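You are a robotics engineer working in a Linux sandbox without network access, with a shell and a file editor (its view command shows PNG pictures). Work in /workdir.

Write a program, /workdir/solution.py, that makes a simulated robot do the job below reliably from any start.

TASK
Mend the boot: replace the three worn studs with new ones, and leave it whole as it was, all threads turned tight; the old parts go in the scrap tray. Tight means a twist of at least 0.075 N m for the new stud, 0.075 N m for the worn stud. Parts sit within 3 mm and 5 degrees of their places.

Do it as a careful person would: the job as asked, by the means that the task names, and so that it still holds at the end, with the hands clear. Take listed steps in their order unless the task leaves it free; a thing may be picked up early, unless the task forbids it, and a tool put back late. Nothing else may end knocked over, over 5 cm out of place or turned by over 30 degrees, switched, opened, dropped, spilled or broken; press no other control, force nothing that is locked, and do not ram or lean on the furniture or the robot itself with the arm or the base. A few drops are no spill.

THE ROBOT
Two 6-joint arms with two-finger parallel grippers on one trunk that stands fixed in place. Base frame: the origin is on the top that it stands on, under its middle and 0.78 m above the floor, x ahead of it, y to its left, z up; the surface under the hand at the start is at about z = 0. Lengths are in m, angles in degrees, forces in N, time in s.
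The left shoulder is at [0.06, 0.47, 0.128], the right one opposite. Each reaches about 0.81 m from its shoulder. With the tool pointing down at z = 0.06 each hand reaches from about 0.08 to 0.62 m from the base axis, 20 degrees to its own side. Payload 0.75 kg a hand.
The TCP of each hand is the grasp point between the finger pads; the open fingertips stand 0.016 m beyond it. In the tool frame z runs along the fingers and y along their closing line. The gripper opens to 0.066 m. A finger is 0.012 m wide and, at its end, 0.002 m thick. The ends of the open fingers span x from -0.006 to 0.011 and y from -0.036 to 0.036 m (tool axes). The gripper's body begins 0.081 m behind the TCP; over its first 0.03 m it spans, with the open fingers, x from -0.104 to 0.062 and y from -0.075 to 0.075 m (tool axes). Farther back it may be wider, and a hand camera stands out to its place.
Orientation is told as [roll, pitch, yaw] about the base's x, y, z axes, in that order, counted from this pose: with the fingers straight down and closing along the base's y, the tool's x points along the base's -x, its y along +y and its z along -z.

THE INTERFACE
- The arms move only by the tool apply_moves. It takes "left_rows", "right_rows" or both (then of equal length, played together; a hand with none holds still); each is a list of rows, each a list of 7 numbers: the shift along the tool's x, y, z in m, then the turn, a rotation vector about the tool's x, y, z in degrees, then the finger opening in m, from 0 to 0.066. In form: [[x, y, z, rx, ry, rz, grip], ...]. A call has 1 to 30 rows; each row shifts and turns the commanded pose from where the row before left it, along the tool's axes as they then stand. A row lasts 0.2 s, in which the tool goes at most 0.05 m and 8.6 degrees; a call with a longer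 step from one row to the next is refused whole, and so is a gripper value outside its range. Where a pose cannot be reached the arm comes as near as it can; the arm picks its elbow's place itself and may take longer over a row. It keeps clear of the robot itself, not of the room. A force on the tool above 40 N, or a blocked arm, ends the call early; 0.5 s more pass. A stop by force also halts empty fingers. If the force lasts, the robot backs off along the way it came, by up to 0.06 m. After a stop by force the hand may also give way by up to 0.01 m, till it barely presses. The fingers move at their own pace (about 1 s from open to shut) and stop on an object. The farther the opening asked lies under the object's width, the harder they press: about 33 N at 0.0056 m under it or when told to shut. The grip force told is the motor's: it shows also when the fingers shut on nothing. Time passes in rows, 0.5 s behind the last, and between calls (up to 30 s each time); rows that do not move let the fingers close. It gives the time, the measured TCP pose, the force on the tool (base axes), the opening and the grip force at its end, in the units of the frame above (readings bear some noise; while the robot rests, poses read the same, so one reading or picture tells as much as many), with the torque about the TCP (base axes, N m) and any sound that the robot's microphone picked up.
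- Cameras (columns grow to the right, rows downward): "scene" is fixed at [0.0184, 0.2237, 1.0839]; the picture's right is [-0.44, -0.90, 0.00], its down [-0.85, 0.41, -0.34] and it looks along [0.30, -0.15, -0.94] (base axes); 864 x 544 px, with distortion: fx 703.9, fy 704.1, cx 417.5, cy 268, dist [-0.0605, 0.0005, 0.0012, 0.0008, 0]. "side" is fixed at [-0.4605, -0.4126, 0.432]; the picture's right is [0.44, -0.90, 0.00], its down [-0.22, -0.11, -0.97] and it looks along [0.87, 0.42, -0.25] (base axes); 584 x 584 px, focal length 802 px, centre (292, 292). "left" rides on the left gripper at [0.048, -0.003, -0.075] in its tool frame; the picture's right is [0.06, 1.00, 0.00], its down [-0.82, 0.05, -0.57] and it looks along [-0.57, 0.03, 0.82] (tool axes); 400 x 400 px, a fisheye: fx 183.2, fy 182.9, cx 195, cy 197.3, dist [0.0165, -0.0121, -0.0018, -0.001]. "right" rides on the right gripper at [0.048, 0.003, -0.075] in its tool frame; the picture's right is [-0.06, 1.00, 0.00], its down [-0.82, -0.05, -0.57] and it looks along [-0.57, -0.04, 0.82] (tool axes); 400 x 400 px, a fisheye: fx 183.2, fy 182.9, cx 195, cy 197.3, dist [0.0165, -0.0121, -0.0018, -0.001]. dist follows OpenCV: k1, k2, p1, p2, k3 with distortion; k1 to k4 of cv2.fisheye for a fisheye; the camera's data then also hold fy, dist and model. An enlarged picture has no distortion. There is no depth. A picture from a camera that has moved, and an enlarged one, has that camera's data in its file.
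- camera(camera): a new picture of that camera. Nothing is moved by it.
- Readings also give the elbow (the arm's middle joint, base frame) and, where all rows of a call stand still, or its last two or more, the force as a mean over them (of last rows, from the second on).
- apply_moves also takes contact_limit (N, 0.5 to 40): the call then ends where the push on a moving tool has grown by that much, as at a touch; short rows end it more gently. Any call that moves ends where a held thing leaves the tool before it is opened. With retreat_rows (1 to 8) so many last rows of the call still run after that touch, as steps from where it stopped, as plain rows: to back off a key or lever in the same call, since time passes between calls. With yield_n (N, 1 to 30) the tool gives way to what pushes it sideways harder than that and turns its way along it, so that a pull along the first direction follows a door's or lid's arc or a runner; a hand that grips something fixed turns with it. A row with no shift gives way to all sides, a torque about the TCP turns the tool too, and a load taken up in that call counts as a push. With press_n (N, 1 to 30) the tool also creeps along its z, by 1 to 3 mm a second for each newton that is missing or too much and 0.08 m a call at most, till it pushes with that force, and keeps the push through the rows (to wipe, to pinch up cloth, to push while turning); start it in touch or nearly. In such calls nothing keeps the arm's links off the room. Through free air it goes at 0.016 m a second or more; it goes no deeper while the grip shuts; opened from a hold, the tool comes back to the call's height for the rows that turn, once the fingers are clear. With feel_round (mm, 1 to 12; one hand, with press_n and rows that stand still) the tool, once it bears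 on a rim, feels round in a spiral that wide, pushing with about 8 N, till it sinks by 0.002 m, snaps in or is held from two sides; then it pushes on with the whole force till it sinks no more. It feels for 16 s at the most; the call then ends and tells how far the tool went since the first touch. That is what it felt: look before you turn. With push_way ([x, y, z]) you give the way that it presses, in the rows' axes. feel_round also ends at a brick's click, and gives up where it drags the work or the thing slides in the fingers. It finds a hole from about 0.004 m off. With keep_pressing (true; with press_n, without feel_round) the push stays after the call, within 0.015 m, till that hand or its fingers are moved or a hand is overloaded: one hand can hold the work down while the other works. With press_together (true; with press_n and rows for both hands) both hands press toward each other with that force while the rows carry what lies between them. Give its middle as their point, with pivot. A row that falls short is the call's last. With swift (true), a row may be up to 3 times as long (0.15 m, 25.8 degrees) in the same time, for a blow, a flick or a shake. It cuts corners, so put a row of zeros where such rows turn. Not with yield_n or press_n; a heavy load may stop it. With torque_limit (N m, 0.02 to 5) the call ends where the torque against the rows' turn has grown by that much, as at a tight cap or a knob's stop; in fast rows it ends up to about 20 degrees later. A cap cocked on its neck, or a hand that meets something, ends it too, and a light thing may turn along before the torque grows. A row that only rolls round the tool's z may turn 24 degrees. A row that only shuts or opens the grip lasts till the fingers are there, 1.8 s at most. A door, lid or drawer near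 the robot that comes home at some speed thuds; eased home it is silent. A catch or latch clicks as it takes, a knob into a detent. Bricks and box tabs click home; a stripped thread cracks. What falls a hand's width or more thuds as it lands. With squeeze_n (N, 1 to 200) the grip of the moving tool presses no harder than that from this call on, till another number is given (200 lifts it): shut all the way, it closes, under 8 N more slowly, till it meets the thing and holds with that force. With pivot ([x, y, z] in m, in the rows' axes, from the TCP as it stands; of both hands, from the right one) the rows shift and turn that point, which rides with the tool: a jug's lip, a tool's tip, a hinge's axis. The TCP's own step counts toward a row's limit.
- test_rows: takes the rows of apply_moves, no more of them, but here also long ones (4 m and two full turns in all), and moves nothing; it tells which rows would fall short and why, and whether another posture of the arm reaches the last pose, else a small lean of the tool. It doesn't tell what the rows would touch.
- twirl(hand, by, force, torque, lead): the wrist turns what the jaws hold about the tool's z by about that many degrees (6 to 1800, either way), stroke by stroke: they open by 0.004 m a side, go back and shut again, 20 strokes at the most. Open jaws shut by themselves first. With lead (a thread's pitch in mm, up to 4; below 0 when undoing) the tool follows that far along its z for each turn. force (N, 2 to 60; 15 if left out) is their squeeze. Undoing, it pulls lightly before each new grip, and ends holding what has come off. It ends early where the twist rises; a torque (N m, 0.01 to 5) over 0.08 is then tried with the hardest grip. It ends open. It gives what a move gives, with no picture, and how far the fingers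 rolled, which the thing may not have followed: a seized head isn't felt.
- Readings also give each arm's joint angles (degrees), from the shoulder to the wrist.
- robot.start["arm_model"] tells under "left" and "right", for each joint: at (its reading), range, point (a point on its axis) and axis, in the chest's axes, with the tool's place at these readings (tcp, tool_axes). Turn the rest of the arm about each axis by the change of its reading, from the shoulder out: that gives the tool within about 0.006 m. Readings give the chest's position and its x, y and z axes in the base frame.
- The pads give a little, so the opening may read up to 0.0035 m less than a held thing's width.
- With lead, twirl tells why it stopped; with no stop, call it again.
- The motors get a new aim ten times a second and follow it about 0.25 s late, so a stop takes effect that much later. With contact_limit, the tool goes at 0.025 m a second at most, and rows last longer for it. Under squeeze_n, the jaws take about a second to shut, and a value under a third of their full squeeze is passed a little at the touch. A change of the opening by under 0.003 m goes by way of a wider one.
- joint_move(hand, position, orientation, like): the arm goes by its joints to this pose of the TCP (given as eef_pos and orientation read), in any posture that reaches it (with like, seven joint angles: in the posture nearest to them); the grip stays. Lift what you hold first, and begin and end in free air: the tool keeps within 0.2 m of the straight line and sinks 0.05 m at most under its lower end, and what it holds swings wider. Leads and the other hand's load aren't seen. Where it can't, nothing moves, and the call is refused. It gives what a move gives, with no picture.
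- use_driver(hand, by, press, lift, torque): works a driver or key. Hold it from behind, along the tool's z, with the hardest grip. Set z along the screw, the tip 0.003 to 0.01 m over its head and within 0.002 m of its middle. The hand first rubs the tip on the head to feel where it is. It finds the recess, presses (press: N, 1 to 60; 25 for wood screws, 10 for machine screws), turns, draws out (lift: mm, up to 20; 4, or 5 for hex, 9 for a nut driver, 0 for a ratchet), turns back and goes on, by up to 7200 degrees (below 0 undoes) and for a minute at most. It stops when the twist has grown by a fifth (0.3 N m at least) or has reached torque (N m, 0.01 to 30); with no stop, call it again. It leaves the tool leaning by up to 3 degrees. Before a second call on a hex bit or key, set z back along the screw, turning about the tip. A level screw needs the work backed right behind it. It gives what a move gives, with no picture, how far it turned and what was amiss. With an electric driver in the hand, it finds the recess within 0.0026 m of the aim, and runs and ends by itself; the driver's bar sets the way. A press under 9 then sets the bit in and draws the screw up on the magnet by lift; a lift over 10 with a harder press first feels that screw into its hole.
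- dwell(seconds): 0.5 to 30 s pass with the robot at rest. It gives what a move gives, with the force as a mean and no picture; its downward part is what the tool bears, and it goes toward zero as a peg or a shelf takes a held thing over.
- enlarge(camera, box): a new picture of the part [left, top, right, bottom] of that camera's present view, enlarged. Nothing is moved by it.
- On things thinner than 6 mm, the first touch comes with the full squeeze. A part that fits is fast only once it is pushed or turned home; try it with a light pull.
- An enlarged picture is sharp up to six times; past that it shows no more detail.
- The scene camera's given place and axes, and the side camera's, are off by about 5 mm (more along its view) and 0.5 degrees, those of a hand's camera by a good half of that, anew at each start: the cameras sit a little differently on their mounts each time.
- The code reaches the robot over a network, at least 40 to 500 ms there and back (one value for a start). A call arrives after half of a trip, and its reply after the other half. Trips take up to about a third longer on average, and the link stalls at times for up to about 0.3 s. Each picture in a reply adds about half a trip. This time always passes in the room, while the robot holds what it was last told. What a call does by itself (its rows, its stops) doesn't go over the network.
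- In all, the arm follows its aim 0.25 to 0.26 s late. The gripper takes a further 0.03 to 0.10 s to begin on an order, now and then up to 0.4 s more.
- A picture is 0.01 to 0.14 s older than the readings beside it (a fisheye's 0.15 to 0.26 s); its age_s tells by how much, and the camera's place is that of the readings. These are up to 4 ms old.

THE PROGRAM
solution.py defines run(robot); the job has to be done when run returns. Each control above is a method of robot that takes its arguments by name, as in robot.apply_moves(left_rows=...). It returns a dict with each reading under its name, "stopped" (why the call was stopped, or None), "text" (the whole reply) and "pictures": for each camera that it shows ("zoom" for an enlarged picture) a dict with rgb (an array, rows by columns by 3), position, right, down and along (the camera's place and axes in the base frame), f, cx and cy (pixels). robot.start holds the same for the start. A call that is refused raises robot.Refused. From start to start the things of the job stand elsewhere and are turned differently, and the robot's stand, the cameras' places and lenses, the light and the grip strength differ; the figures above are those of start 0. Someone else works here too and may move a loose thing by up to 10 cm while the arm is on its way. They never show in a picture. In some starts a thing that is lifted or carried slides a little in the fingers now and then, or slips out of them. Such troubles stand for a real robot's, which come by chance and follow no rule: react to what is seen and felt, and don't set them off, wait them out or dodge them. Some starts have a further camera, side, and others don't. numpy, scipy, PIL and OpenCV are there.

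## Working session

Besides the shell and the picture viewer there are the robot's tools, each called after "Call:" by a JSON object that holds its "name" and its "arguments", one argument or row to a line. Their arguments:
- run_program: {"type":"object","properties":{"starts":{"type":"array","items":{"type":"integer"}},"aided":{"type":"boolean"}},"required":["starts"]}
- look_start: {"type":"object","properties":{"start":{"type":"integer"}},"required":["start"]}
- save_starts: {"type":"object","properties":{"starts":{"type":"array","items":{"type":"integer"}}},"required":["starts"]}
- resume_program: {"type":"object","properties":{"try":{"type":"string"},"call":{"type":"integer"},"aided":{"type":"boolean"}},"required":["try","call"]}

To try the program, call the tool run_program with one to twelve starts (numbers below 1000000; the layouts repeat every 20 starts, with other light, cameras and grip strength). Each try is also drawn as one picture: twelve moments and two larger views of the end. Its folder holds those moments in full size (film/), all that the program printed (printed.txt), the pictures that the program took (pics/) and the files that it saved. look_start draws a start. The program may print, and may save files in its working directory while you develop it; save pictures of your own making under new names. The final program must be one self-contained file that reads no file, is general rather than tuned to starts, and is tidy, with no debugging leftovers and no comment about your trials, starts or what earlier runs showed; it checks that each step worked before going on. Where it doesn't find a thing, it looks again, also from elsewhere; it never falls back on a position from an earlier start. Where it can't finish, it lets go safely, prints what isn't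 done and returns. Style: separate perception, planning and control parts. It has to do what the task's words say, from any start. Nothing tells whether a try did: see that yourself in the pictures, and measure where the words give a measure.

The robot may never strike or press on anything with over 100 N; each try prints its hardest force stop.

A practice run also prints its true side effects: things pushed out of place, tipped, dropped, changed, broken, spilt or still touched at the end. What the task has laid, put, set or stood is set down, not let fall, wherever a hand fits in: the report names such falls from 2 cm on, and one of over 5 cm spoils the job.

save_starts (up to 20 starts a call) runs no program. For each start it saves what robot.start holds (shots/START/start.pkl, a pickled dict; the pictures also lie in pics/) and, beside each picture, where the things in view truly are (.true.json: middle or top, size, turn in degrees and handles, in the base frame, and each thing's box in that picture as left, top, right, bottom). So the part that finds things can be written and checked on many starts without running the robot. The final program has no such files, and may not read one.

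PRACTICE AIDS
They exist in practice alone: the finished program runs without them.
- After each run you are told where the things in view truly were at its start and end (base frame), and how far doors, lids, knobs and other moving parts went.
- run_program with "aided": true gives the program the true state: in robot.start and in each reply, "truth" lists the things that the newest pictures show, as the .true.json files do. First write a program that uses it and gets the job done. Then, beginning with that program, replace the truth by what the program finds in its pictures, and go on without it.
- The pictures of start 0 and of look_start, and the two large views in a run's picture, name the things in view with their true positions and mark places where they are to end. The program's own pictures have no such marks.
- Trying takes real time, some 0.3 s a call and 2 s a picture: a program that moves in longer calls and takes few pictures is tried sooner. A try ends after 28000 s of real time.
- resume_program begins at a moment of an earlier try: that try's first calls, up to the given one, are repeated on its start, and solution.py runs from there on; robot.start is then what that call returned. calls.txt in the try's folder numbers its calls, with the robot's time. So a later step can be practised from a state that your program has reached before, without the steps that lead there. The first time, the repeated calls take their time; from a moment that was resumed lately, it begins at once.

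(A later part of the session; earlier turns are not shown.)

```bash
cd /workdir && ls -la . src dev tools && cat src/1_geometry.py src/2_perception.py
```

```text
.:
total 72
drwxr-xr-x 10 agent agent  4096 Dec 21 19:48 .
drwxr-xr-x 22 root  root   4096 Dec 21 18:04 ..
drwxr-xr-x  2 agent agent  4096 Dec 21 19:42 __pycache__
drwxr-xr-x  2 agent agent  4096 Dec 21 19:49 dev
-rw-r--r--  1 agent agent   115 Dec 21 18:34 mk.sh
-rw-r--r--  1 agent agent    36 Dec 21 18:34 o.sh
drwxr-xr-x  2 agent agent  4096 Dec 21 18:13 pics
drwxr-xr-x 20 agent agent  4096 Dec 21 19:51 runs
drwxr-xr-x 22 agent agent  4096 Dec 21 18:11 shots
-rw-r--r--  1 agent agent 23945 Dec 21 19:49 solution.py
drwxr-xr-x  2 agent agent  4096 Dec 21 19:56 src
drwxr-xr-x  3 agent agent  4096 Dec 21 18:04 start0
drwxr-xr-x  2 agent agent  4096 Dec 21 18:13 tools

dev:
total 832
drwxr-xr-x  2 agent agent   4096 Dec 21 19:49 .
drwxr-xr-x 10 agent agent   4096 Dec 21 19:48 ..
-rw-r--r--  1 agent agent 734487 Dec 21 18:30 O.pkl
-rw-r--r--  1 agent agent   2346 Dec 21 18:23 base.py
-rw-r--r--  1 agent agent    550 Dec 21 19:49 c1.py
-rw-r--r--  1 agent agent    895 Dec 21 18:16 e1.py
-rw-r--r--  1 agent agent   1159 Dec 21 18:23 e2.py
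-rw-r--r--  1 agent agent   1272 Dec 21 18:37 e3.py
-rw-r--r--  1 agent agent    829 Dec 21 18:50 e4.py
-rw-r--r--  1 agent agent    588 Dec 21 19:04 e5.py
-rw-r--r--  1 agent agent   1823 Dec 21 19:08 e6.py
-rw-r--r--  1 agent agent   1358 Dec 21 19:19 e7.py
-rw-r--r--  1 agent agent    830 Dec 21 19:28 e8.py
-rw-r--r--  1 agent agent   1073 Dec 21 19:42 e9.py
-rw-r--r--  1 agent agent  10990 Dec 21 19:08 est.py
-rw-r--r--  1 agent agent    601 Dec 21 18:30 kin.py
-rw-r--r--  1 agent agent   4197 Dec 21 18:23 look.py
-rw-r--r--  1 agent agent   1471 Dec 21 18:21 t1.py
-rw-r--r--  1 agent agent    872 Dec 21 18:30 t2.py
-rw-r--r--  1 agent agent   2260 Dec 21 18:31 t3.py
-rw-r--r--  1 agent agent   2283 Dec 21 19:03 t4.py
-rw-r--r--  1 agent agent    711 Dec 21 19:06 t5.py
-rw-r--r--  1 agent agent   1005 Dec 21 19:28 t6.py
-rw-r--r--  1 agent agent   8753 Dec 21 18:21 vis.py

src:
total 68
drwxr-xr-x  2 agent agent  4096 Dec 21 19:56 .
drwxr-xr-x 10 agent agent  4096 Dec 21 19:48 ..
-rw-r--r--  1 agent agent  2884 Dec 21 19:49 1_geometry.py
-rw-r--r--  1 agent agent 19690 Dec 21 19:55 2_perception.py
-rw-r--r--  1 agent agent 12819 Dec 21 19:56 3_estimation.py
-rw-r--r--  1 agent agent  6305 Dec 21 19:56 4_planning.py
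-rw-r--r--  1 agent agent  8018 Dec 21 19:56 5_control.py
-rw-r--r--  1 agent agent  1979 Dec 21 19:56 dev.py

tools:
total 12
drwxr-xr-x  2 agent agent 4096 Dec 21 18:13 .
drwxr-xr-x 10 agent agent 4096 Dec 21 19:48 ..
-rw-r--r--  1 agent agent  506 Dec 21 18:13 mont.py
"""Mend a football boot: change its worn studs for new ones and put the old ones in the scrap tray.

Parts: geometry, perception (pictures -> things), estimation (things and arms in one frame),
planning (which hand, how it is held), control (moves and wrist strokes), and the job itself.
Lengths are in m and angles in degrees, except where a name or a comment says mm.
"""
import itertools
from dataclasses import dataclass, field

import cv2
import numpy as np
from scipy.ndimage import map_coordinates
from scipy.spatial.transform import Rotation


# ======================================================================================
# Geometry
# ======================================================================================

MM = 1e-3
RAD = np.pi / 180
UP = np.array([0.0, 0.0, 1.0])
POINT_DOWN = np.diag([-1.0, 1.0, -1.0])     # the tool's axes at orientation zero


class Trouble(Exception):
    """A step that could not be done; the text says which."""


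def norm(v):
    return np.linalg.norm(v, axis=-1)


def unit(v):
    return v / np.maximum(norm(v), 1e-12)[..., None]


def skew(v):
    return np.array([[0, -v[2], v[1]], [v[2], 0, -v[0]], [-v[1], v[0], 0]])


def turn(vector):
    """Rotation matrix of a rotation vector in degrees."""
    angle = np.sqrt(np.dot(vector, vector)) + 1e-12
    k = skew(np.asarray(vector) / angle)
    return np.eye(3) + np.sin(angle * RAD) * k + (1 - np.cos(angle * RAD)) * k @ k


def turn_vector(matrix):
    return Rotation.from_matrix(matrix).as_rotvec() / RAD


def turn_between(a, b):
    """The shortest rotation vector that takes direction a to direction b."""
    axis = np.cross(a, b)
    return unit(axis) * np.arctan2(norm(axis), np.dot(a, b)) / RAD


def wrap(angle, period=360):
    return (angle + period / 2) % period - period / 2


def orthonormal(columns):
    u, _, vt = np.linalg.svd(np.column_stack(columns).astype(float))
    return u @ vt


def level(xy, z):
    """Points given by x and y, at the height z."""
    xy = np.asarray(xy, float)[..., :2]
    return np.concatenate([xy, np.full(xy.shape[:-1] + (1,), z)], -1)


@dataclass
class Pose:
    p: np.ndarray
    R: np.ndarray

    def __matmul__(self, other):
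        if isinstance(other, Pose):
            return Pose(self.p + self.R @ other.p, self.R @ other.R)
        return self.p + np.asarray(other) @ self.R.T

    def inverse(self):
        return Pose(-self.R.T @ self.p, self.R.T)

    def shifted(self, by):
        return Pose(self.p + by, self.R)

    @staticmethod
    def about(point, vector):
        """A turn about an axis through the point."""
        R = turn(vector)
        return Pose(point - R @ point, R)


def read_tool(reading, side):
    angles = Rotation.from_euler("xyz", reading[side + "_orientation"], degrees=True)
    return Pose(np.array(reading[side + "_eef_pos"], float), angles.as_matrix() @ POINT_DOWN)


# ======================================================================================
# Perception
# ======================================================================================

# The parts, in mm. A stud's origin lies on its axis, on the face that seats.
HEX_RADIUS, HEX_HEIGHT, SHANK_LENGTH, PITCH = 9.6, 9.6, 6.0, 1.0
CAPS = {"new": (7.8, 5.3, 7.8), "worn": (7.75, 6.8, 2.0)}      # lower radius, upper radius, height
BOSS_RADIUS, INSERT_RADIUS = 9.85, 4.75
# Edges of the left or right finger, from its pad: the tip, and the two that run back from it.
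FINGER_EDGES = [((8.43, 0, 16.5), (-1.16, 0, 16.6)), ((-1.16, 0, 16.6), (-8.28, 2.03, -3.5)),
                ((8.43, 2.7, 16.5), (12.07, 10.8, -1.5))]
# Hue range and least saturation.
COLOURS = {"red": (-14, 14, 0.34), "blue": (192, 232, 0.28), "yellow": (38, 58, 0.56)}


class View:
    """A picture with the pose of its camera, by default the pose that came with it."""

    def __init__(self, picture, pose=None):
        self.picture = picture
        self.rgb = picture["rgb"]
        self.size = np.array(self.rgb.shape[1::-1])
        self.focal = np.array([picture["f"], picture.get("fy", picture["f"])])
        self.centre = np.array([picture["cx"], picture["cy"]]) - 0.5
        self.pose = pose or Pose(np.array(picture["position"], float),
                                 orthonormal([picture[k] for k in ("right", "down", "along")]))

    def pixels(self, points):
        d = (points - self.pose.p) @ self.pose.R
        k = self.picture.get("dist")
        if self.picture.get("model") == "fisheye":
            t = np.arctan2(norm(d[..., :2]), d[..., 2])
            q = unit(d[..., :2]) * (t * np.polyval([*k[3::-1], 1], t * t))[..., None]
        else:
            q = d[..., :2] / np.maximum(d[..., 2:], 1e-6)
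            if k is not None:
                x, y = np.moveaxis(np.clip(q, -1.5, 1.5), -1, 0)
                r2 = x * x + y * y
                q = q * np.polyval([k[4], k[1], k[0], 1], r2)[..., None] + np.stack(
                    [2 * k[2] * x * y + k[3] * (r2 + 2 * x * x), k[2] * (r2 + 2 * y * y) + 2 * k[3] * x * y], -1)
        return q * self.focal + self.centre

    def shows(self, points, margin=2):
        u = self.pixels(points)
        ahead = unit(points - self.pose.p) @ self.pose.R[:, 2] > 0.42
        return ahead & (u > margin).all(-1) & (u < self.size - 1 - margin).all(-1)

    def colours(self, points):
        u = self.pixels(points).astype(np.float32)
        return cv2.remap(self.rgb, u[..., 0], u[..., 1], cv2.INTER_CUBIC, borderMode=cv2.BORDER_REPLICATE)

    def box(self, points, margin):
        """The part of the picture to enlarge so that it holds the points with a margin round them."""
        points = np.atleast_2d(points)
        u = self.pixels(points)
        half = np.ptp(u, axis=0) / 2 + self.focal * margin / norm(points - self.pose.p).min()
        half = np.clip(half, self.size.min() / 12, self.size / 2)
        middle = np.clip((u.min(0) + u.max(0)) / 2, half, self.size - half)
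        return [int(v) for v in (*(middle - half), *(middle + half))]


def meet_level(origin, direction, z):
    return origin + direction * (z - origin[2]) / direction[2]


# ---- Coloured things -----------------------------------------------------------------

class TopView:
    """A picture redrawn as a map of the level plane through a point."""

    def __init__(self, view, middle, half, step=0.002):
        self.step, self.z = step, middle[2]
        self.origin = middle[:2] - half
        n = int(2 * half / step) + 1
        points = self.points(np.stack(np.meshgrid(np.arange(n), np.arange(n)), -1))
        self.seen = view.shows(points)
        self.rgb = view.colours(points)

    def points(self, cells):
        return level(self.origin + np.asarray(cells) * self.step, self.z)

    def cells(self, points):
        return (np.asarray(points)[..., :2] - self.origin) / self.step

    def mask(self, colour):
        low, high, saturation = COLOURS[colour]
        hsv = cv2.cvtColor(cv2.GaussianBlur(self.rgb, (0, 0), 0.7).astype(np.float32) / 255, cv2.COLOR_RGB2HSV)
        hue = abs(wrap(hsv[..., 0] - (low + high) / 2)) < (high - low) / 2
        return (hue & (hsv[..., 1] > saturation) & (hsv[..., 2] > 0.1) & self.seen).astype(np.uint8)

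    def blobs(self, colour, width, length):
        """Outlines of that colour whose width and length lie in these ranges, the largest first."""
        mask = cv2.morphologyEx(self.mask(colour), cv2.MORPH_CLOSE, np.ones((3, 3), np.uint8))
        mask = cv2.morphologyEx(mask, cv2.MORPH_OPEN, np.ones((3, 3), np.uint8))
        outlines, _ = cv2.findContours(mask, cv2.RETR_EXTERNAL, cv2.CHAIN_APPROX_NONE)
        found = []
        for outline in sorted(outlines, key=cv2.contourArea, reverse=True):
            box = cv2.minAreaRect(outline)
            short, long = np.sort(box[1]) * self.step
            if width[0] < short < width[1] and length[0] < long < length[1] \
                    and cv2.contourArea(outline) > 0.55 * box[1][0] * box[1][1]:
                found.append(Blob(self.points(cv2.convexHull(outline)[:, 0]), self.points(cv2.boxPoints(box))))
        return found


@dataclass
class Blob:
    outline: np.ndarray
    corners: np.ndarray

    @property
    def middle(self):
        return self.corners.mean(0)

    def depth_of(self, points):
        """How far the points lie inside the outline, seen from above (below zero: outside)."""
        outline = (self.outline[:, :2] / MM).astype(np.float32)
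        return np.array([cv2.pointPolygonTest(outline, (float(x), float(y)), True)
                         for x, y in np.atleast_2d(points)[:, :2] / MM]) * MM


def find_sole(view, near):
    return next(iter(TopView(view, near, 0.45).blobs("red", (0.05, 0.16), (0.18, 0.40))), None)


def find_rack(view, near):
    blobs = TopView(view, near, 0.35).blobs("blue", (0.025, 0.07), (0.08, 0.22))
    return min(blobs, key=lambda b: norm(b.middle - near), default=None)


def find_tray(view, near):
    blobs = TopView(view, near, 0.35).blobs("yellow", (0.06, 0.115), (0.09, 0.155))
    return min(blobs, key=lambda b: norm(b.middle - near), default=None)


# ---- Studs and sockets, by their outlines --------------------------------------------

def circle(radius, z, count, start=0.0):
    a = start + np.arange(count) * 2 * np.pi / count
    return (np.stack([radius * np.cos(a), radius * np.sin(a), np.full(count, float(z))], 1),
            np.stack([-np.sin(a), np.cos(a), 0 * a], 1))


def line(a, b, count):
    a, b = np.asarray(a, float), np.asarray(b, float)
    return a + (b - a) * (np.arange(count)[:, None] + 0.5) / count, np.tile(unit(b - a), (count, 1))


def hidden_by_cone(points, eye, r0, z0, r1, z1, sides):
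    """Which points a many-sided cone stump hides from the eye."""
    a = (np.arange(sides) + 0.5) * 2 * np.pi / sides
    inner = np.cos(np.pi / sides)
    slope = (r0 - r1) * inner / (z1 - z0)
    normals = np.vstack([np.stack([np.cos(a), np.sin(a), np.full(sides, slope)], 1), UP, -UP])
    offsets = np.r_[np.full(sides, r0 * inner + slope * z0), z1, -z0]
    rate = unit(eye - points) @ normals.T
    t = (offsets - points @ normals.T) / np.where(abs(rate) < 1e-9, 1e-9, rate)
    return np.where(rate < 0, t, 0).max(1).clip(0) < np.where(rate >= 0, t, 1e9).min(1)


def edges_of(kind, eye, on_boss):
    """Points and tangents of the edges that an eye sees of a stud or socket, in its own frame, in mm."""
    parts = [circle(BOSS_RADIUS, 0, 40)] if on_boss else []
    if kind == "socket":
        parts.append(circle(INSERT_RADIUS, 0, 40))
        return tuple(np.vstack(column) for column in zip(*parts))
    r0, r1, height = CAPS[kind]
    top = HEX_HEIGHT + height
    corners, _ = circle(HEX_RADIUS, HEX_HEIGHT, 6)
    down = -HEX_HEIGHT * UP
    for a, b in zip(corners, np.roll(corners, 1, 0)):
        parts += [line(a, b, 8), line(a, a + down, 6), line(a + down, b + down, 6)]
    parts.append(circle(r1, top, 32))
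    grazing = (r0 - (r0 - r1) / height * (eye[2] - HEX_HEIGHT)) / max(norm(eye[:2]), 1e-9)
    if abs(grazing) < 0.97:
        for a in np.arctan2(eye[1], eye[0]) + np.arccos(grazing) * np.array([1, -1]):
            out = np.array([np.cos(a), np.sin(a), 0])
            parts.append(line(r0 * out + HEX_HEIGHT * UP, r1 * out + top * UP, max(2, int(height))))
    points, tangents = (np.vstack(column) for column in zip(*parts))
    hidden = (hidden_by_cone(points, eye, HEX_RADIUS - 0.1, 0, HEX_RADIUS - 0.1, HEX_HEIGHT - 0.05, 6)
              | hidden_by_cone(points, eye, r0 - 0.1, HEX_HEIGHT - 0.1, r1 - 0.1, top - 0.05, 24))
    return points[~hidden], tangents[~hidden]


def mark_of(kind):
    """The point of a stud or socket whose bearing the pictures give best, from its seat."""
    return UP * (HEX_HEIGHT + CAPS[kind][2] / 2) * MM if kind in CAPS else 0 * UP


def pixels_per_mm(view, point):
    across = unit(np.cross(point - view.pose.p, view.pose.R[:, 1]))
    return norm(view.pixels(point + across * MM) - view.pixels(point))


class Patch:
    """The surroundings of a point, redrawn as if the camera looked right at it, with their edges."""

    def __init__(self, view, point, half_mm, scale):
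        self.eye, self.scale = view.pose.p, scale                 # scale: pixels per mm
        self.distance = norm(point - self.eye)
        z = unit(point - self.eye)
        x = unit(np.cross(view.pose.R[:, 1], z))
        self.axes = np.column_stack([x, np.cross(z, x), z])
        self.focal, self.half = scale * self.distance / MM, int(half_mm * scale)
        self.grain = scale / pixels_per_mm(view, point)           # size of a picture's pixel here
        steps = np.arange(-self.half, self.half + 1)
        points = self.eye + self.ray(np.stack(np.meshgrid(steps, steps), -1))
        self.rgb, seen = view.colours(points), view.shows(points)
        smooth = cv2.GaussianBlur(np.sqrt(self.rgb.astype(np.float32) + 8), (0, 0), max(0.8, 0.5 * self.grain))
        gx, gy = (cv2.Sobel(smooth, -1, *order) / 8 * seen[..., None] for order in ((1, 0), (0, 1)))
        self.tensor = [(gx * gx).sum(2), (gx * gy).sum(2), (gy * gy).sum(2)]
        contrast = np.sqrt(self.tensor[0] + self.tensor[2])[seen]
        self.faint = (np.percentile(contrast, 75) if seen.any() else 1) + 1e-3
        self.maps = {}

    def ray(self, offset):
        """Direction of the pixel that lies so far from the middle."""
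        offset = np.asarray(offset) / self.focal
        return unit(np.concatenate([offset, np.ones_like(offset[..., :1])], -1)) @ self.axes.T

    def offsets(self, points):
        d = (points - self.eye) @ self.axes
        return self.focal * d[..., :2] / d[..., 2:]

    def draw(self, pose, points, tangents):
        """Edge points (mm, in the pose's frame) as places and normals in the patch, and which were kept."""
        u = self.offsets(pose @ (points * MM))
        along = self.offsets(pose @ ((points + 0.1 * tangents) * MM)) - u
        kept = norm(along) > 0.025 * self.scale
        return u[kept], unit(along[kept])[:, ::-1] * [-1, 1], kept

    def agreement(self, tensor, normal):
        """Near 1 where a clear edge has this normal, below 0 where one runs across it."""
        xx, xy, yy = tensor
        across = xx * normal[..., 0] ** 2 + 2 * xy * normal[..., 0] * normal[..., 1] + yy * normal[..., 1] ** 2
        contrast = np.sqrt(xx + yy)
        return (2 * across - xx - yy) / (contrast + 1e-6) / (contrast + self.faint)

    def sample(self, u):
        return [map_coordinates(t, [u[..., 1] + self.half, u[..., 0] + self.half], order=1) for t in self.tensor]

    def search(self, u, normals, reach):
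        """The mean agreement of an outline, for each shift of up to so many pixels."""
        total = np.zeros((2 * reach + 1, 2 * reach + 1), np.float32)
        bins = np.round(np.arctan2(normals[:, 1], normals[:, 0]) / np.pi * 12).astype(int) % 12
        for (x, y), k in zip(np.round(u).astype(int) + self.half, bins):
            if k not in self.maps:
                a = k * np.pi / 12
                self.maps[k] = self.agreement(self.tensor, np.array([np.cos(a), np.sin(a)])).astype(np.float32)
            if min(x, y) >= reach and max(x, y) + reach <= 2 * self.half:
                total += self.maps[k][y - reach:y + reach + 1, x - reach:x + reach + 1]
        return total / len(u)

    def nearest_edges(self, u, normals, reach):
        """For each point, how far along its normal the best edge lies, and how good that is."""
        steps = np.linspace(-reach, reach, int(4 * reach) * 2 + 1)
        tensor = self.sample(u[:, None] + steps[None, :, None] * normals[:, None])
        agree = self.agreement(tensor, normals[:, None])
        height = np.sqrt(tensor[0] + tensor[2]) * np.clip(agree, 0, 1)
        ridge = (height[:, 1:-1] > height[:, :-2]) & (height[:, 1:-1] >= height[:, 2:])
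        merit = np.where(ridge, agree[:, 1:-1] * np.exp(-0.5 * (steps[1:-1] / reach) ** 2), 0)
        best = merit.argmax(1) + 1
        a, b, c = (height[np.arange(len(u)), best + k] for k in (-1, 0, 1))
        fine = np.clip(0.5 * (a - c) / np.minimum(a - 2 * b + c, -1e-9), -1, 1)
        return steps[best] + (steps[1] - steps[0]) * fine, merit.max(1).clip(0)


def peaks(scores, least, apart, count):
    """The best separate maxima of a search, as (score, shift)."""
    rows, columns = np.nonzero((scores >= cv2.dilate(scores, np.ones((apart, apart)))) & (scores > least))
    best = np.argsort(-scores[rows, columns])[:count]
    return [(scores[rows[k], columns[k]], np.array([columns[k], rows[k]]) - len(scores) // 2) for k in best]


@dataclass
class Sighting:
    kind: str
    pose: Pose          # of the seat, at the distance that the outline's size gives
    score: float

    @property
    def mark(self):
        return self.pose @ mark_of(self.kind)

    @property
    def yaw(self):
        return np.arctan2(self.pose.R[1, 0], self.pose.R[0, 0]) / RAD % 60


def locate(view, guess, kind, on_boss, window_mm, spins=(0,), size_spread=0.015, tilt_spread=0.05):
    """Fit the outline of a stud or socket near a guessed pose, first trying it at each of the spins."""
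    mark = mark_of(kind)
    native = pixels_per_mm(view, guess @ mark)
    patch = Patch(view, guess @ mark, 22 + window_mm, float(np.clip(1.5 * native, 2.5, 6)))

    def outline(pose):
        points, tangents = edges_of(kind, pose.inverse() @ patch.eye / MM, on_boss)
        u, normals, kept = patch.draw(pose, points, tangents)
        return u, normals, points[kept] * MM

    starts = []
    for spin in spins:
        pose = guess @ Pose.about(mark, spin * UP)
        scores = patch.search(*outline(pose)[:2], int(window_mm * patch.scale))
        starts += [(score, shift, pose.R) for score, shift in peaks(scores, -1, 3, 1)]
    _, shift, R = max(starts, key=lambda start: start[0])

    state = np.r_[shift, np.zeros(4)]           # shift in the patch, growth, turn about its own axes
    noise = max(0.2, 0.25 / native) * patch.scale
    prior = np.r_[0.01, 0.01, (noise / np.array([size_spread, tilt_spread, tilt_spread, 8])) ** 2]

    def pose_of(x):
        axes = R @ turn(x[3:])
        return Pose(patch.eye + patch.ray(x[:2]) * patch.distance / (1 + x[2]) - axes @ mark, axes)

    for step in range(6):
        pose = pose_of(state)
        u, normals, points = outline(pose)
        reach = max(0.9, 0.9 / native) if step < 3 else max(0.6, 0.7 / native)
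        gap, quality = patch.nearest_edges(u, normals, reach * patch.scale)
        slopes = np.column_stack([((patch.offsets(pose_of(state + 0.01 * e) @ points) - u) * normals).sum(1) / 0.01
                                  for e in np.eye(6)])
        change = np.zeros(6)
        for _ in range(4):
            weight = quality / (1 + ((gap - slopes @ change) / noise) ** 2)
            change = np.linalg.solve(slopes.T @ (slopes * weight[:, None]) + np.diag(prior),
                                     slopes.T @ (weight * gap) - prior * state * [0, 0, 1, 1, 1, 0])
        state = state + change
    u, normals, _ = outline(pose_of(state))
    score = float(patch.agreement(patch.sample(u), normals).mean())
    debug_patch(patch, u, "%s %.2f s%.3f" % (kind, score, state[2]))  #DEV
    return Sighting(kind, pose_of(state), score)


ANY_SPIN = tuple(np.arange(0, 60, 10.0))


def candidates(view, guess, kind, on_boss, window_mm, spins=(0,), count=5):
    """Roughly where such a thing may be within a wide window, as (score, direction from the camera)."""
    patch = Patch(view, guess @ mark_of(kind), 20 + window_mm, 1.5)
    scores = []
    for spin in spins:
        pose = Pose(guess.p, guess.R @ turn(spin * UP))
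        u, normals, _ = patch.draw(pose, *edges_of(kind, pose.inverse() @ patch.eye / MM, on_boss))
        scores.append(patch.search(u, normals, int(1.5 * window_mm)))
    return [(score, patch.ray(shift)) for score, shift in peaks(np.max(scores, 0), 0.15, 13, count)]


def has_its_colour(view, sighting):
    """New studs are bare metal on top, worn ones are brown."""
    top = circle(2.5, HEX_HEIGHT + CAPS[sighting.kind][2], 12)[0] * MM
    colour = view.colours((sighting.pose @ top)[None]).mean((0, 1))
    return (colour.min() > 0.75 * colour.max()) == (sighting.kind == "new")


def scan(view, blob, kinds, on_boss, least=0.42):
    """All studs of these kinds that stand within a blob."""
    z, eye = blob.middle[2], view.pose.p
    low, high = blob.outline.min(0), blob.outline.max(0)
    tiles = [np.array([x, y, z]) for x in np.arange(low[0] + 0.03, high[0] + 0.03, 0.06)
             for y in np.arange(low[1] + 0.03, high[1] + 0.03, 0.06)]
    rough = [(score, meet_level(eye, ray, z + mark_of(kind)[2]) - mark_of(kind))
             for tile in tiles if blob.depth_of(tile)[0] > -0.045 for kind in kinds
             for score, ray in candidates(view, Pose(tile, np.eye(3)), kind, on_boss, 38, ANY_SPIN, 3)]
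    tried, found = [], []
    for score, seat in sorted(rough, key=lambda r: -r[0]):
        if score < 0.7 * least or blob.depth_of(seat)[0] < -0.006 or not view.shows(seat, 15) \
                or any(norm(seat - other) < 0.008 for other in tried):
            continue
        tried.append(seat)
        fits = [locate(view, Pose(seat, np.eye(3)), kind, on_boss, 6, ANY_SPIN, 0.06) for kind in kinds]
        found.append(max(fits, key=lambda fit: fit.score + 0.2 * has_its_colour(view, fit)))
    kept = []
    for fit in sorted(found, key=lambda f: -f.score):
        place = meet_level(eye, fit.pose.p - eye, z)
        if fit.score > least and all(norm(place - other) > 0.02 for other, _ in kept):
            kept.append((place, fit))
    return [fit for _, fit in kept]


def locate_finger(view, opening, sign):
    """Where a finger shows in a view posed in the tool's frame: (its point, its direction, score)."""
    parts = [line(a, b, 14) for a, b in FINGER_EDGES]
    points, tangents = (np.vstack(column) * [1, sign, 1] for column in zip(*parts))
    pad = Pose(np.array([0, sign * opening / 2, 0]), np.eye(3))
    middle = pad @ (points.mean(0) * MM)
    patch = Patch(view, middle, 34, 4)
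    u, normals, _ = patch.draw(pad, points, tangents)
    score, shift = peaks(patch.search(u, normals, 44), -1, 3, 1)[0]
    for _ in range(3):
        moved = pad.shifted(patch.eye + patch.ray(shift) * patch.distance - middle)
        u, normals, _ = patch.draw(moved, points, tangents)
        gap, quality = patch.nearest_edges(u, normals, 3.0)
        weight = quality / (1 + gap ** 2)
        shift = shift + np.linalg.lstsq(normals * weight[:, None], gap * weight, rcond=None)[0]
    debug_patch(patch, u, "finger %.2f" % score)  #DEV
    return middle, patch.ray(shift), score
```

```bash
cd /workdir && cat src/3_estimation.py src/4_planning.py
```

```text
# ======================================================================================
# Estimation
# ======================================================================================

SIDES = ("left", "right")
JOINTS = [0, 1, 3, 4, 5, 6]                 # the joints that move, among the seven that are read
FINGERTIPS = 0.0165                         # how far they stand beyond the TCP


def read_joints(reading, side):
    return np.array(reading[side + "_joint angles"], float)[JOINTS]


class Chain:
    """An arm as its model describes it."""

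    def __init__(self, start, side):
        model, chest = start["arm_model"][side], np.array(start["chest position"])
        self.zero = np.array(model["at"])[JOINTS]
        self.points = np.array(model["point"])[JOINTS] + chest
        self.axes = unit(np.array(model["axis"], float)[JOINTS])
        self.tool = Pose(np.array(model["tcp"]) + chest, orthonormal(model["tool_axes"]))
        _, self.shoulder, elbow, _, wrist, _ = self.points
        self.span = norm(elbow - self.shoulder) + norm(wrist - elbow)
        self.hand_length = norm(self.tool.p - wrist)
        self.roll_sign = np.sign(self.axes[5] @ self.tool.R[:, 2])

    def forward(self, joints):
        """The tool's pose, and a point and the direction of each joint's axis."""
        moved, points, axes = Pose(np.zeros(3), np.eye(3)), [], []
        for point, axis, angle in zip(self.points, self.axes, joints - self.zero):
            points.append(moved @ point)
            axes.append(moved.R @ axis)
            moved = moved @ Pose.about(point, axis * angle)
        return moved @ self.tool, np.array(points), np.array(axes)

    def inverse(self, goal, joints):
        """The joint angles near the given ones that put the tool at the goal."""
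        for _ in range(30):
            tool, points, axes = self.forward(joints)
            error = np.r_[goal.p - tool.p, 0.2 * RAD * turn_vector(goal.R @ tool.R.T)]
            if norm(error) < 1e-5:
                break
            slopes = RAD * np.vstack([np.cross(axes, tool.p - points).T, 0.2 * axes.T])
            step = np.linalg.solve(slopes.T @ slopes + 1e-9 * np.eye(6), slopes.T @ error)
            joints = joints + step * min(1, 15 / abs(step).max())
            joints[2] = max(joints[2], 15)      # the elbow is never quite straight
        return joints

    @staticmethod
    def loads(points, axes):
        """Roughly the torque of the links' weight about each joint."""
        masses = np.array([(points[1] + points[2]) / 2, (points[2] + points[4]) / 2, points[5]])
        return np.array([7.5 * (np.cross(masses[first:] - point, -UP) @ axis).sum()
                         for point, axis, first in zip(points, axes, (0, 0, 1, 2, 2, 2))])


@dataclass(eq=False)
class Place:
    """A seat on the boot or in the rack. Its kind is what stands there: new, worn, socket or None."""
    kind: str
    on_boot: bool
    yaw: float
    slots: np.ndarray


@dataclass
class Bearing:
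    mark: np.ndarray
    ray: np.ndarray             # in the camera's axes
    spread: float
    distance: float = None


@dataclass
class Look:
    side: str                   # a hand, or None for the scene camera
    joints: np.ndarray
    read: Pose
    own: np.ndarray             # slots of the error that this look has to itself
    board: np.ndarray           # slots of the board's shift at its time
    bearings: dict = field(default_factory=dict)


class Survey:
    """One least-squares estimate of where the seats are and of how arms and cameras misread their poses.

    An arm's readings err by an offset and a bending under load in each joint, and its camera sits
    askew on its mount. The board may be nudged whenever a hand has worked on it.
    """

    def __init__(self, start):
        self.value, self.prior, self.spread = np.zeros(0), np.zeros(0), np.zeros(0)
        self.covariance = np.zeros((0, 0))
        self.looks, self.fixes, self.last_look = [], [], {}
        self.chains = {side: Chain(start, side) for side in SIDES}
        self.mounts = {side: read_tool(start, side).inverse() @ View(start["pictures"][side]).pose for side in SIDES}
        self.offsets = {side: self.unknown(0, [1, 1.5, 1.5, 2.5, 2.5, 3.5]) for side in SIDES}
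        self.bending = {side: self.unknown(0, [0.01, 0.25, 0.3, 0.6, 0.6, 0.01]) for side in SIDES}
        self.askew = {side: self.unknown(0, [0.003] * 3 + [0.35] * 3) for side in SIDES}
        self.scene = self.unknown(0, [0.006] * 3 + [0.5] * 3)
        self.size_bias = self.unknown(0, [0.004])
        self.levels, self.board, self.middle = {}, None, None

    def unknown(self, prior, spread):
        """Add unknowns and give their slots."""
        count, prior = len(spread), np.broadcast_to(prior, len(spread))
        self.value, self.prior = np.r_[self.value, prior], np.r_[self.prior, prior]
        self.spread = np.r_[self.spread, spread]
        self.covariance = np.pad(self.covariance, (0, count))
        self.covariance[-count:, -count:] = np.diag(np.square(spread))
        return np.arange(len(self.value) - count, len(self.value))

    # ---- The seats

    def begin_map(self, middle):
        self.board = self.unknown(0, [1e-5, 1e-5, 1e-3])
        self.middle = middle if self.middle is None else self.middle

    def add_place(self, kind, on_boot, yaw, seat):
        if on_boot not in self.levels:
            self.levels[on_boot] = self.unknown(seat[2], [0.012])
        return Place(kind, on_boot, yaw, np.r_[self.unknown(seat[:2], [0.05, 0.05]), self.levels[on_boot]])

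    def board_was_touched(self):
        self.board = self.unknown(self.value[self.board], [0.0012, 0.0012, 0.3])

    def height(self, on_boot):
        return self.value[self.levels[on_boot][0]]

    def seat(self, place, board=None):
        x, y, angle = self.value[self.board if board is None else board]
        return Pose.about(self.middle, angle * UP) @ self.value[place.slots] + [x, y, 0]

    def stud_pose(self, place):
        return Pose(self.seat(place), turn(place.yaw * UP))

    # ---- The arms and cameras

    def misreading(self, side, joints):
        """The motion that takes the read pose of a tool to its true one, with the joints' axes and loads."""
        _, points, axes = self.chains[side].forward(joints)
        loads = Chain.loads(points, axes)
        errors = self.value[self.offsets[side]] + self.value[self.bending[side]] * loads
        motion = Pose(np.zeros(3), np.eye(3))
        for point, axis, error in zip(points, axes, errors):
            motion = motion @ Pose.about(point, axis * error)
        return motion, points, axes, loads

    def correction(self, side, joints):
        """The misreading, with what the hand's last look showed beyond it."""
        motion = self.misreading(side, joints)[0]
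        if side not in self.last_look:
            return motion
        look = self.last_look[side]
        own = self.value[look.own]
        return Pose.about(look.read @ self.mounts[side].p, own[3:]).shifted(own[:3]) @ motion

    def mount(self, side):
        """The pose of a hand's camera in its tool's frame."""
        askew = self.value[self.askew[side]]
        return Pose(self.mounts[side].p + askew[:3], turn(askew[3:]) @ self.mounts[side].R)

    def hand_look(self, side, reading):
        own = self.unknown(0, [0.0003] * 3 + [0.15] * 3)
        self.looks.append(Look(side, read_joints(reading, side), read_tool(reading, side), own, self.board))
        self.last_look[side] = self.looks[-1]
        return self.looks[-1]

    def scene_look(self, picture):
        return Look(None, None, View(picture).pose, self.scene, self.board)

    def camera(self, look):
        """The true pose of a look's camera, and how its place and turn depend on the unknowns."""
        slopes = np.zeros((6, len(self.value)))
        slopes[:, look.own] = np.diag([1, 1, 1, RAD, RAD, RAD])
        pose = look.read
        if look.side:
            motion, points, axes, loads = self.misreading(look.side, look.joints)
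            mount = self.mount(look.side)
            pose = motion @ look.read @ mount
            by_joint = RAD * np.vstack([np.cross(axes, look.read @ mount.p - points).T, axes.T])
            slopes[:, self.offsets[look.side]] = by_joint
            slopes[:, self.bending[look.side]] = by_joint * loads
            slopes[:3, self.askew[look.side][:3]] = look.read.R
            slopes[3:, self.askew[look.side][3:]] = look.read.R * RAD
        own = self.value[look.own]
        return Pose(pose.p + own[:3], turn(own[3:]) @ pose.R), slopes

    def sight_line(self, look, camera, place, mark):
        """Direction and distance of a place's mark from the camera, and the slopes of both (log distance)."""
        pose, by_camera = camera
        seat = self.seat(place, look.board)
        distance, ray = norm(seat + mark - pose.p), unit(seat + mark - pose.p)
        apart = -by_camera[:3]
        apart[:, place.slots] += np.eye(3)
        apart[:, look.board] += np.column_stack([*np.eye(3)[:2], RAD * np.cross(UP, seat - self.middle)])
        return ray, distance, apart / distance + skew(ray) @ by_camera[3:], ray @ apart / distance

    def fix_mount(self, side, point, ray):
        """Note that a hand's camera sees this point of the tool in this direction (tool frame)."""
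        mount, slots = self.mount(side), self.askew[side]
        distance, expected = norm(point - mount.p), unit(point - mount.p)
        across = across_of(expected)
        slopes = np.hstack([-across / distance, across @ skew(expected) * RAD])
        spread = 0.00015 / distance
        self.fixes.append((slots, slopes / spread, (across @ ray + slopes @ self.value[slots]) / spread))

    def solve(self):
        for _ in range(3):
            rows, gaps = [np.diag(1 / self.spread)], [(self.prior - self.value) / self.spread]
            for slots, slopes, target in self.fixes:
                rows.append(np.zeros((len(slopes), len(self.value))))
                rows[-1][:, slots] = slopes
                gaps.append(target - slopes @ self.value[slots])
            trusted = sum(map(len, gaps))
            for look in filter(lambda look: look.bearings, self.looks):
                camera = self.camera(look)
                for place, seen in look.bearings.items():
                    ray, distance, by_ray, by_distance = self.sight_line(look, camera, place, seen.mark)
                    across = across_of(camera[0].R @ seen.ray)
                    rows.append(across @ by_ray / seen.spread)
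                    gaps.append(-across @ ray / seen.spread)
                    if seen.distance:
                        by_distance[self.size_bias] += 1
                        rows.append(by_distance[None] / 0.007)
                        gaps.append((np.log(seen.distance / distance) - self.value[self.size_bias]) / 0.007)
            A, b = np.vstack(rows) * self.spread, np.concatenate(gaps)
            weight = np.ones(len(b))
            for _ in range(5):          # bearings that fit badly count less and less
                normal = (A * weight[:, None]).T @ A
                step = np.linalg.solve(normal, A.T @ (weight * b))
                weight[trusted:] = 1 / (1 + ((b - A @ step)[trusted:] / 2.5) ** 2)
            self.value = self.value + step * self.spread
        self.covariance = np.linalg.inv(normal) * np.outer(self.spread, self.spread)


def across_of(direction):
    first = unit(np.cross(direction, np.eye(3)[abs(direction).argmin()]))
    return np.array([first, np.cross(direction, first)])


def consistent_choice(options, covariance):
    """From (index, score, offset, spread) options pick at most one per index, such that all agree.

    The covariance is that of the offsets, two numbers per index.
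    """
    best = (0, [])
    for seed in options:
        mean, cov, chosen, total, left = np.zeros(len(covariance)), covariance, [], 0, [seed]
        while left:
            gains = []
            for index, score, offset, spread in left:
                k = slice(2 * index, 2 * index + 2)
                weight = np.linalg.inv(cov[k, k] + spread ** 2 * np.eye(2))
                gains.append((40 * (score - 0.14) - (offset - mean[k]) @ weight @ (offset - mean[k]) / 2, k, weight))
            pick = max(range(len(left)), key=lambda n: gains[n][0])
            gain, k, weight = gains[pick]
            if chosen and gain < 0:
                break
            chosen.append(left[pick])
            total += gain
            mean = mean + cov[:, k] @ weight @ (left[pick][2] - mean[k])
            cov = cov - cov[:, k] @ weight @ cov[k]
            left = [option for option in options if all(option[0] != other[0] for other in chosen)]
        best = max(best, (total, chosen), key=lambda entry: entry[0])
    return best[1]


# ======================================================================================
# Planning
# ======================================================================================

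# A hand is placed by its pinch (the point on its axis between the ends of the pads), the way
# it points, and its twist (its roll from the arm's own plane; a rising twist tightens).
PINCH = 0.015                   # the pinch, from the TCP
PINCH_HEIGHT = 0.0055           # where it takes a stud, above the stud's seat
HOVER = 0.07                    # height above the boot's seats at which a hand looks and travels
TWIST_LIMIT = 155
FLATS_TURN = 30                 # the pads lie flat on a stud this far round from its outline's yaw
ELBOW_MARGIN = 0.011            # the wrist stays so far inside the arm's span
# Blocks that stand out of the gripper, as x, y and z ranges in the tool frame.
GRIPPER_BLOCKS = [((-0.018, 0.018), (-0.075, 0.075), (-0.097, -0.070)),
                  ((0.0, 0.062), (-0.008, 0.008), (-0.100, -0.070)),
                  ((-0.104, -0.060), (-0.022, 0.022), (-0.135, -0.095)),
                  ((-0.020, 0.020), (-0.035, 0.035), (-0.070, -0.020))]
GRIPPER_POINTS = np.array([point for block in GRIPPER_BLOCKS for point in
                           itertools.product(*(np.linspace(*span, 3) for span in block))])


def pinch_of(pose):
    return pose.p + PINCH * pose.R[:, 2]


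def lean_of(pose):
    return norm(turn_between(-UP, pose.R[:, 2]))


class Reach:
    """The poses that one arm can take."""

    def __init__(self, chain):
        self.chain = chain

    def outward(self, point):
        return unit(level(point - self.chain.shoulder, 0))

    def heading(self, point):
        out = self.outward(point)
        return np.arctan2(out[1], out[0]) / RAD

    def twist_of(self, pose):
        upright = turn(turn_between(pose.R[:, 2], -UP)) @ pose.R
        return wrap(self.heading(pinch_of(pose)) - np.arctan2(-upright[0, 1], upright[1, 1]) / RAD)

    def stretch(self, point, R):
        """The pose with its pinch at the point and these axes, leaned outward as far as the reach needs."""
        sideways = np.cross(self.outward(point), UP)
        for lean in np.arange(0, 60, 0.5):
            axes = turn(sideways * lean) @ R
            wrist = point - axes[:, 2] * (self.chain.hand_length + PINCH)
            if norm(wrist - self.chain.shoulder) < self.chain.span - ELBOW_MARGIN:
                break
        return Pose(point - PINCH * axes[:, 2], axes)

    def axes(self, point, twist, pointing=-UP):
        return turn(turn_between(-UP, pointing)) @ turn((self.heading(point) - twist) * UP) @ POINT_DOWN

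    def stance(self, point, twist=0.0, pointing=-UP):
        return self.stretch(point, self.axes(point, twist, pointing))

    def leg(self, start, goal, step=0.025):
        """Poses along the straight way from start to goal, each within reach."""
        a, b = pinch_of(start), pinch_of(goal)
        first, last = self.twist_of(start), self.twist_of(goal)
        count = int(max(1, np.ceil(norm(b - a) / step), np.ceil(abs(last - first) / 30)))
        return [self.stance(a + (b - a) * t, first + (last - first) * t,
                            unit(start.R[:, 2] * (1 - t) + goal.R[:, 2] * t))
                for t in np.arange(1, count) / count] + [goal]

    def above(self, pose, z):
        return self.stretch(level(pinch_of(pose), z), pose.R)


@dataclass
class Boot:
    """The room that the boot takes up."""
    sole: Blob
    top: float

    def clearance(self, pose):
        points = pose @ GRIPPER_POINTS
        return np.maximum(-self.sole.depth_of(points) - 0.005, points[:, 2] - self.top).min()

    def hides(self, eye, point):
        return point[2] < self.top - 0.04 and self.sole.depth_of(meet_level(eye, point - eye, self.top))[0] > -0.02


def crowding(boot, pose):
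    """A cost that grows as the gripper comes near the boot."""
    return (max(0.0, 0.016 - boot.clearance(pose)) / 0.004) ** 2


def in_clear_view(tool, mount, point, opening, holding):
    """Whether a hand's camera sees a stud at the point past its own fingers, and steeply enough."""
    ray = tool.inverse() @ point - mount.p
    if norm(ray) > 0.33 or unit(tool.R @ ray)[2] > -0.45 or unit(ray) @ mount.R[:, 2] < 0.5:
        return False
    share = (FINGERTIPS - mount.p[2]) / ray[2]
    x, y, _ = mount.p + share * ray
    radius = HEX_RADIUS * MM * share
    return x - radius > 0.008 - 0.2 * max(0, abs(y) - opening / 2) or (not holding and abs(y) + radius < opening / 2)


def work_lean(reach, seat):
    return lean_of(reach.stance(seat + PINCH_HEIGHT * UP))


def plan_pick(reach, boot, stud, socket):
    """(cost, pose) to take a spare stud such that it will stand upright when the hand leans at the socket."""
    tilt = turn([0, work_lean(reach, socket) / np.cos((180 - TWIST_LIMIT) * RAD), 0])
    point = stud.p + PINCH_HEIGHT * UP
    options = []
    for yaw in FLATS_TURN + np.arange(0, 360, 60):
        wanted = stud.R @ turn(yaw * UP) @ POINT_DOWN @ tilt
        pose = reach.stretch(point, wanted)
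        if abs(reach.twist_of(pose)) <= TWIST_LIMIT:
            askew = abs(np.arcsin(pose.R[2, 1]) / RAD)        # the pads should be level across
            options.append((askew + 0.5 * norm(turn_vector(pose.R @ wanted.T)) + crowding(boot, pose), pose))
    return min(options, key=lambda option: option[0])


def plan_entry(reach, held, seat):
    """The pose that holds a stud (held: its pose in the tool frame) upright with its seat at the point."""
    straighten = turn(turn_between(-held.R[:, 2], UP))
    options = []
    for twist in np.arange(-TWIST_LIMIT, 31, 15.0):
        wanted = reach.axes(seat, twist) @ straighten
        R = reach.stretch(seat + wanted @ (PINCH * UP - held.p), wanted).R
        options.append((norm(turn_vector(R @ wanted.T)) + twist / 70, Pose(seat - R @ held.p, R)))
    return min(options, key=lambda option: option[0])[1]


def plan_drop(reach, boot, point):
    """(cost, pose) with the pinch at a point in the tray."""
    poses = [reach.stance(point, twist) for twist in np.arange(-150, 151, 30.0)]
    return min(((0.15 * lean_of(pose) + crowding(boot, pose) - 10 * min(boot.clearance(pose), 0.05), pose)
                for pose in poses), key=lambda option: option[0])
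```

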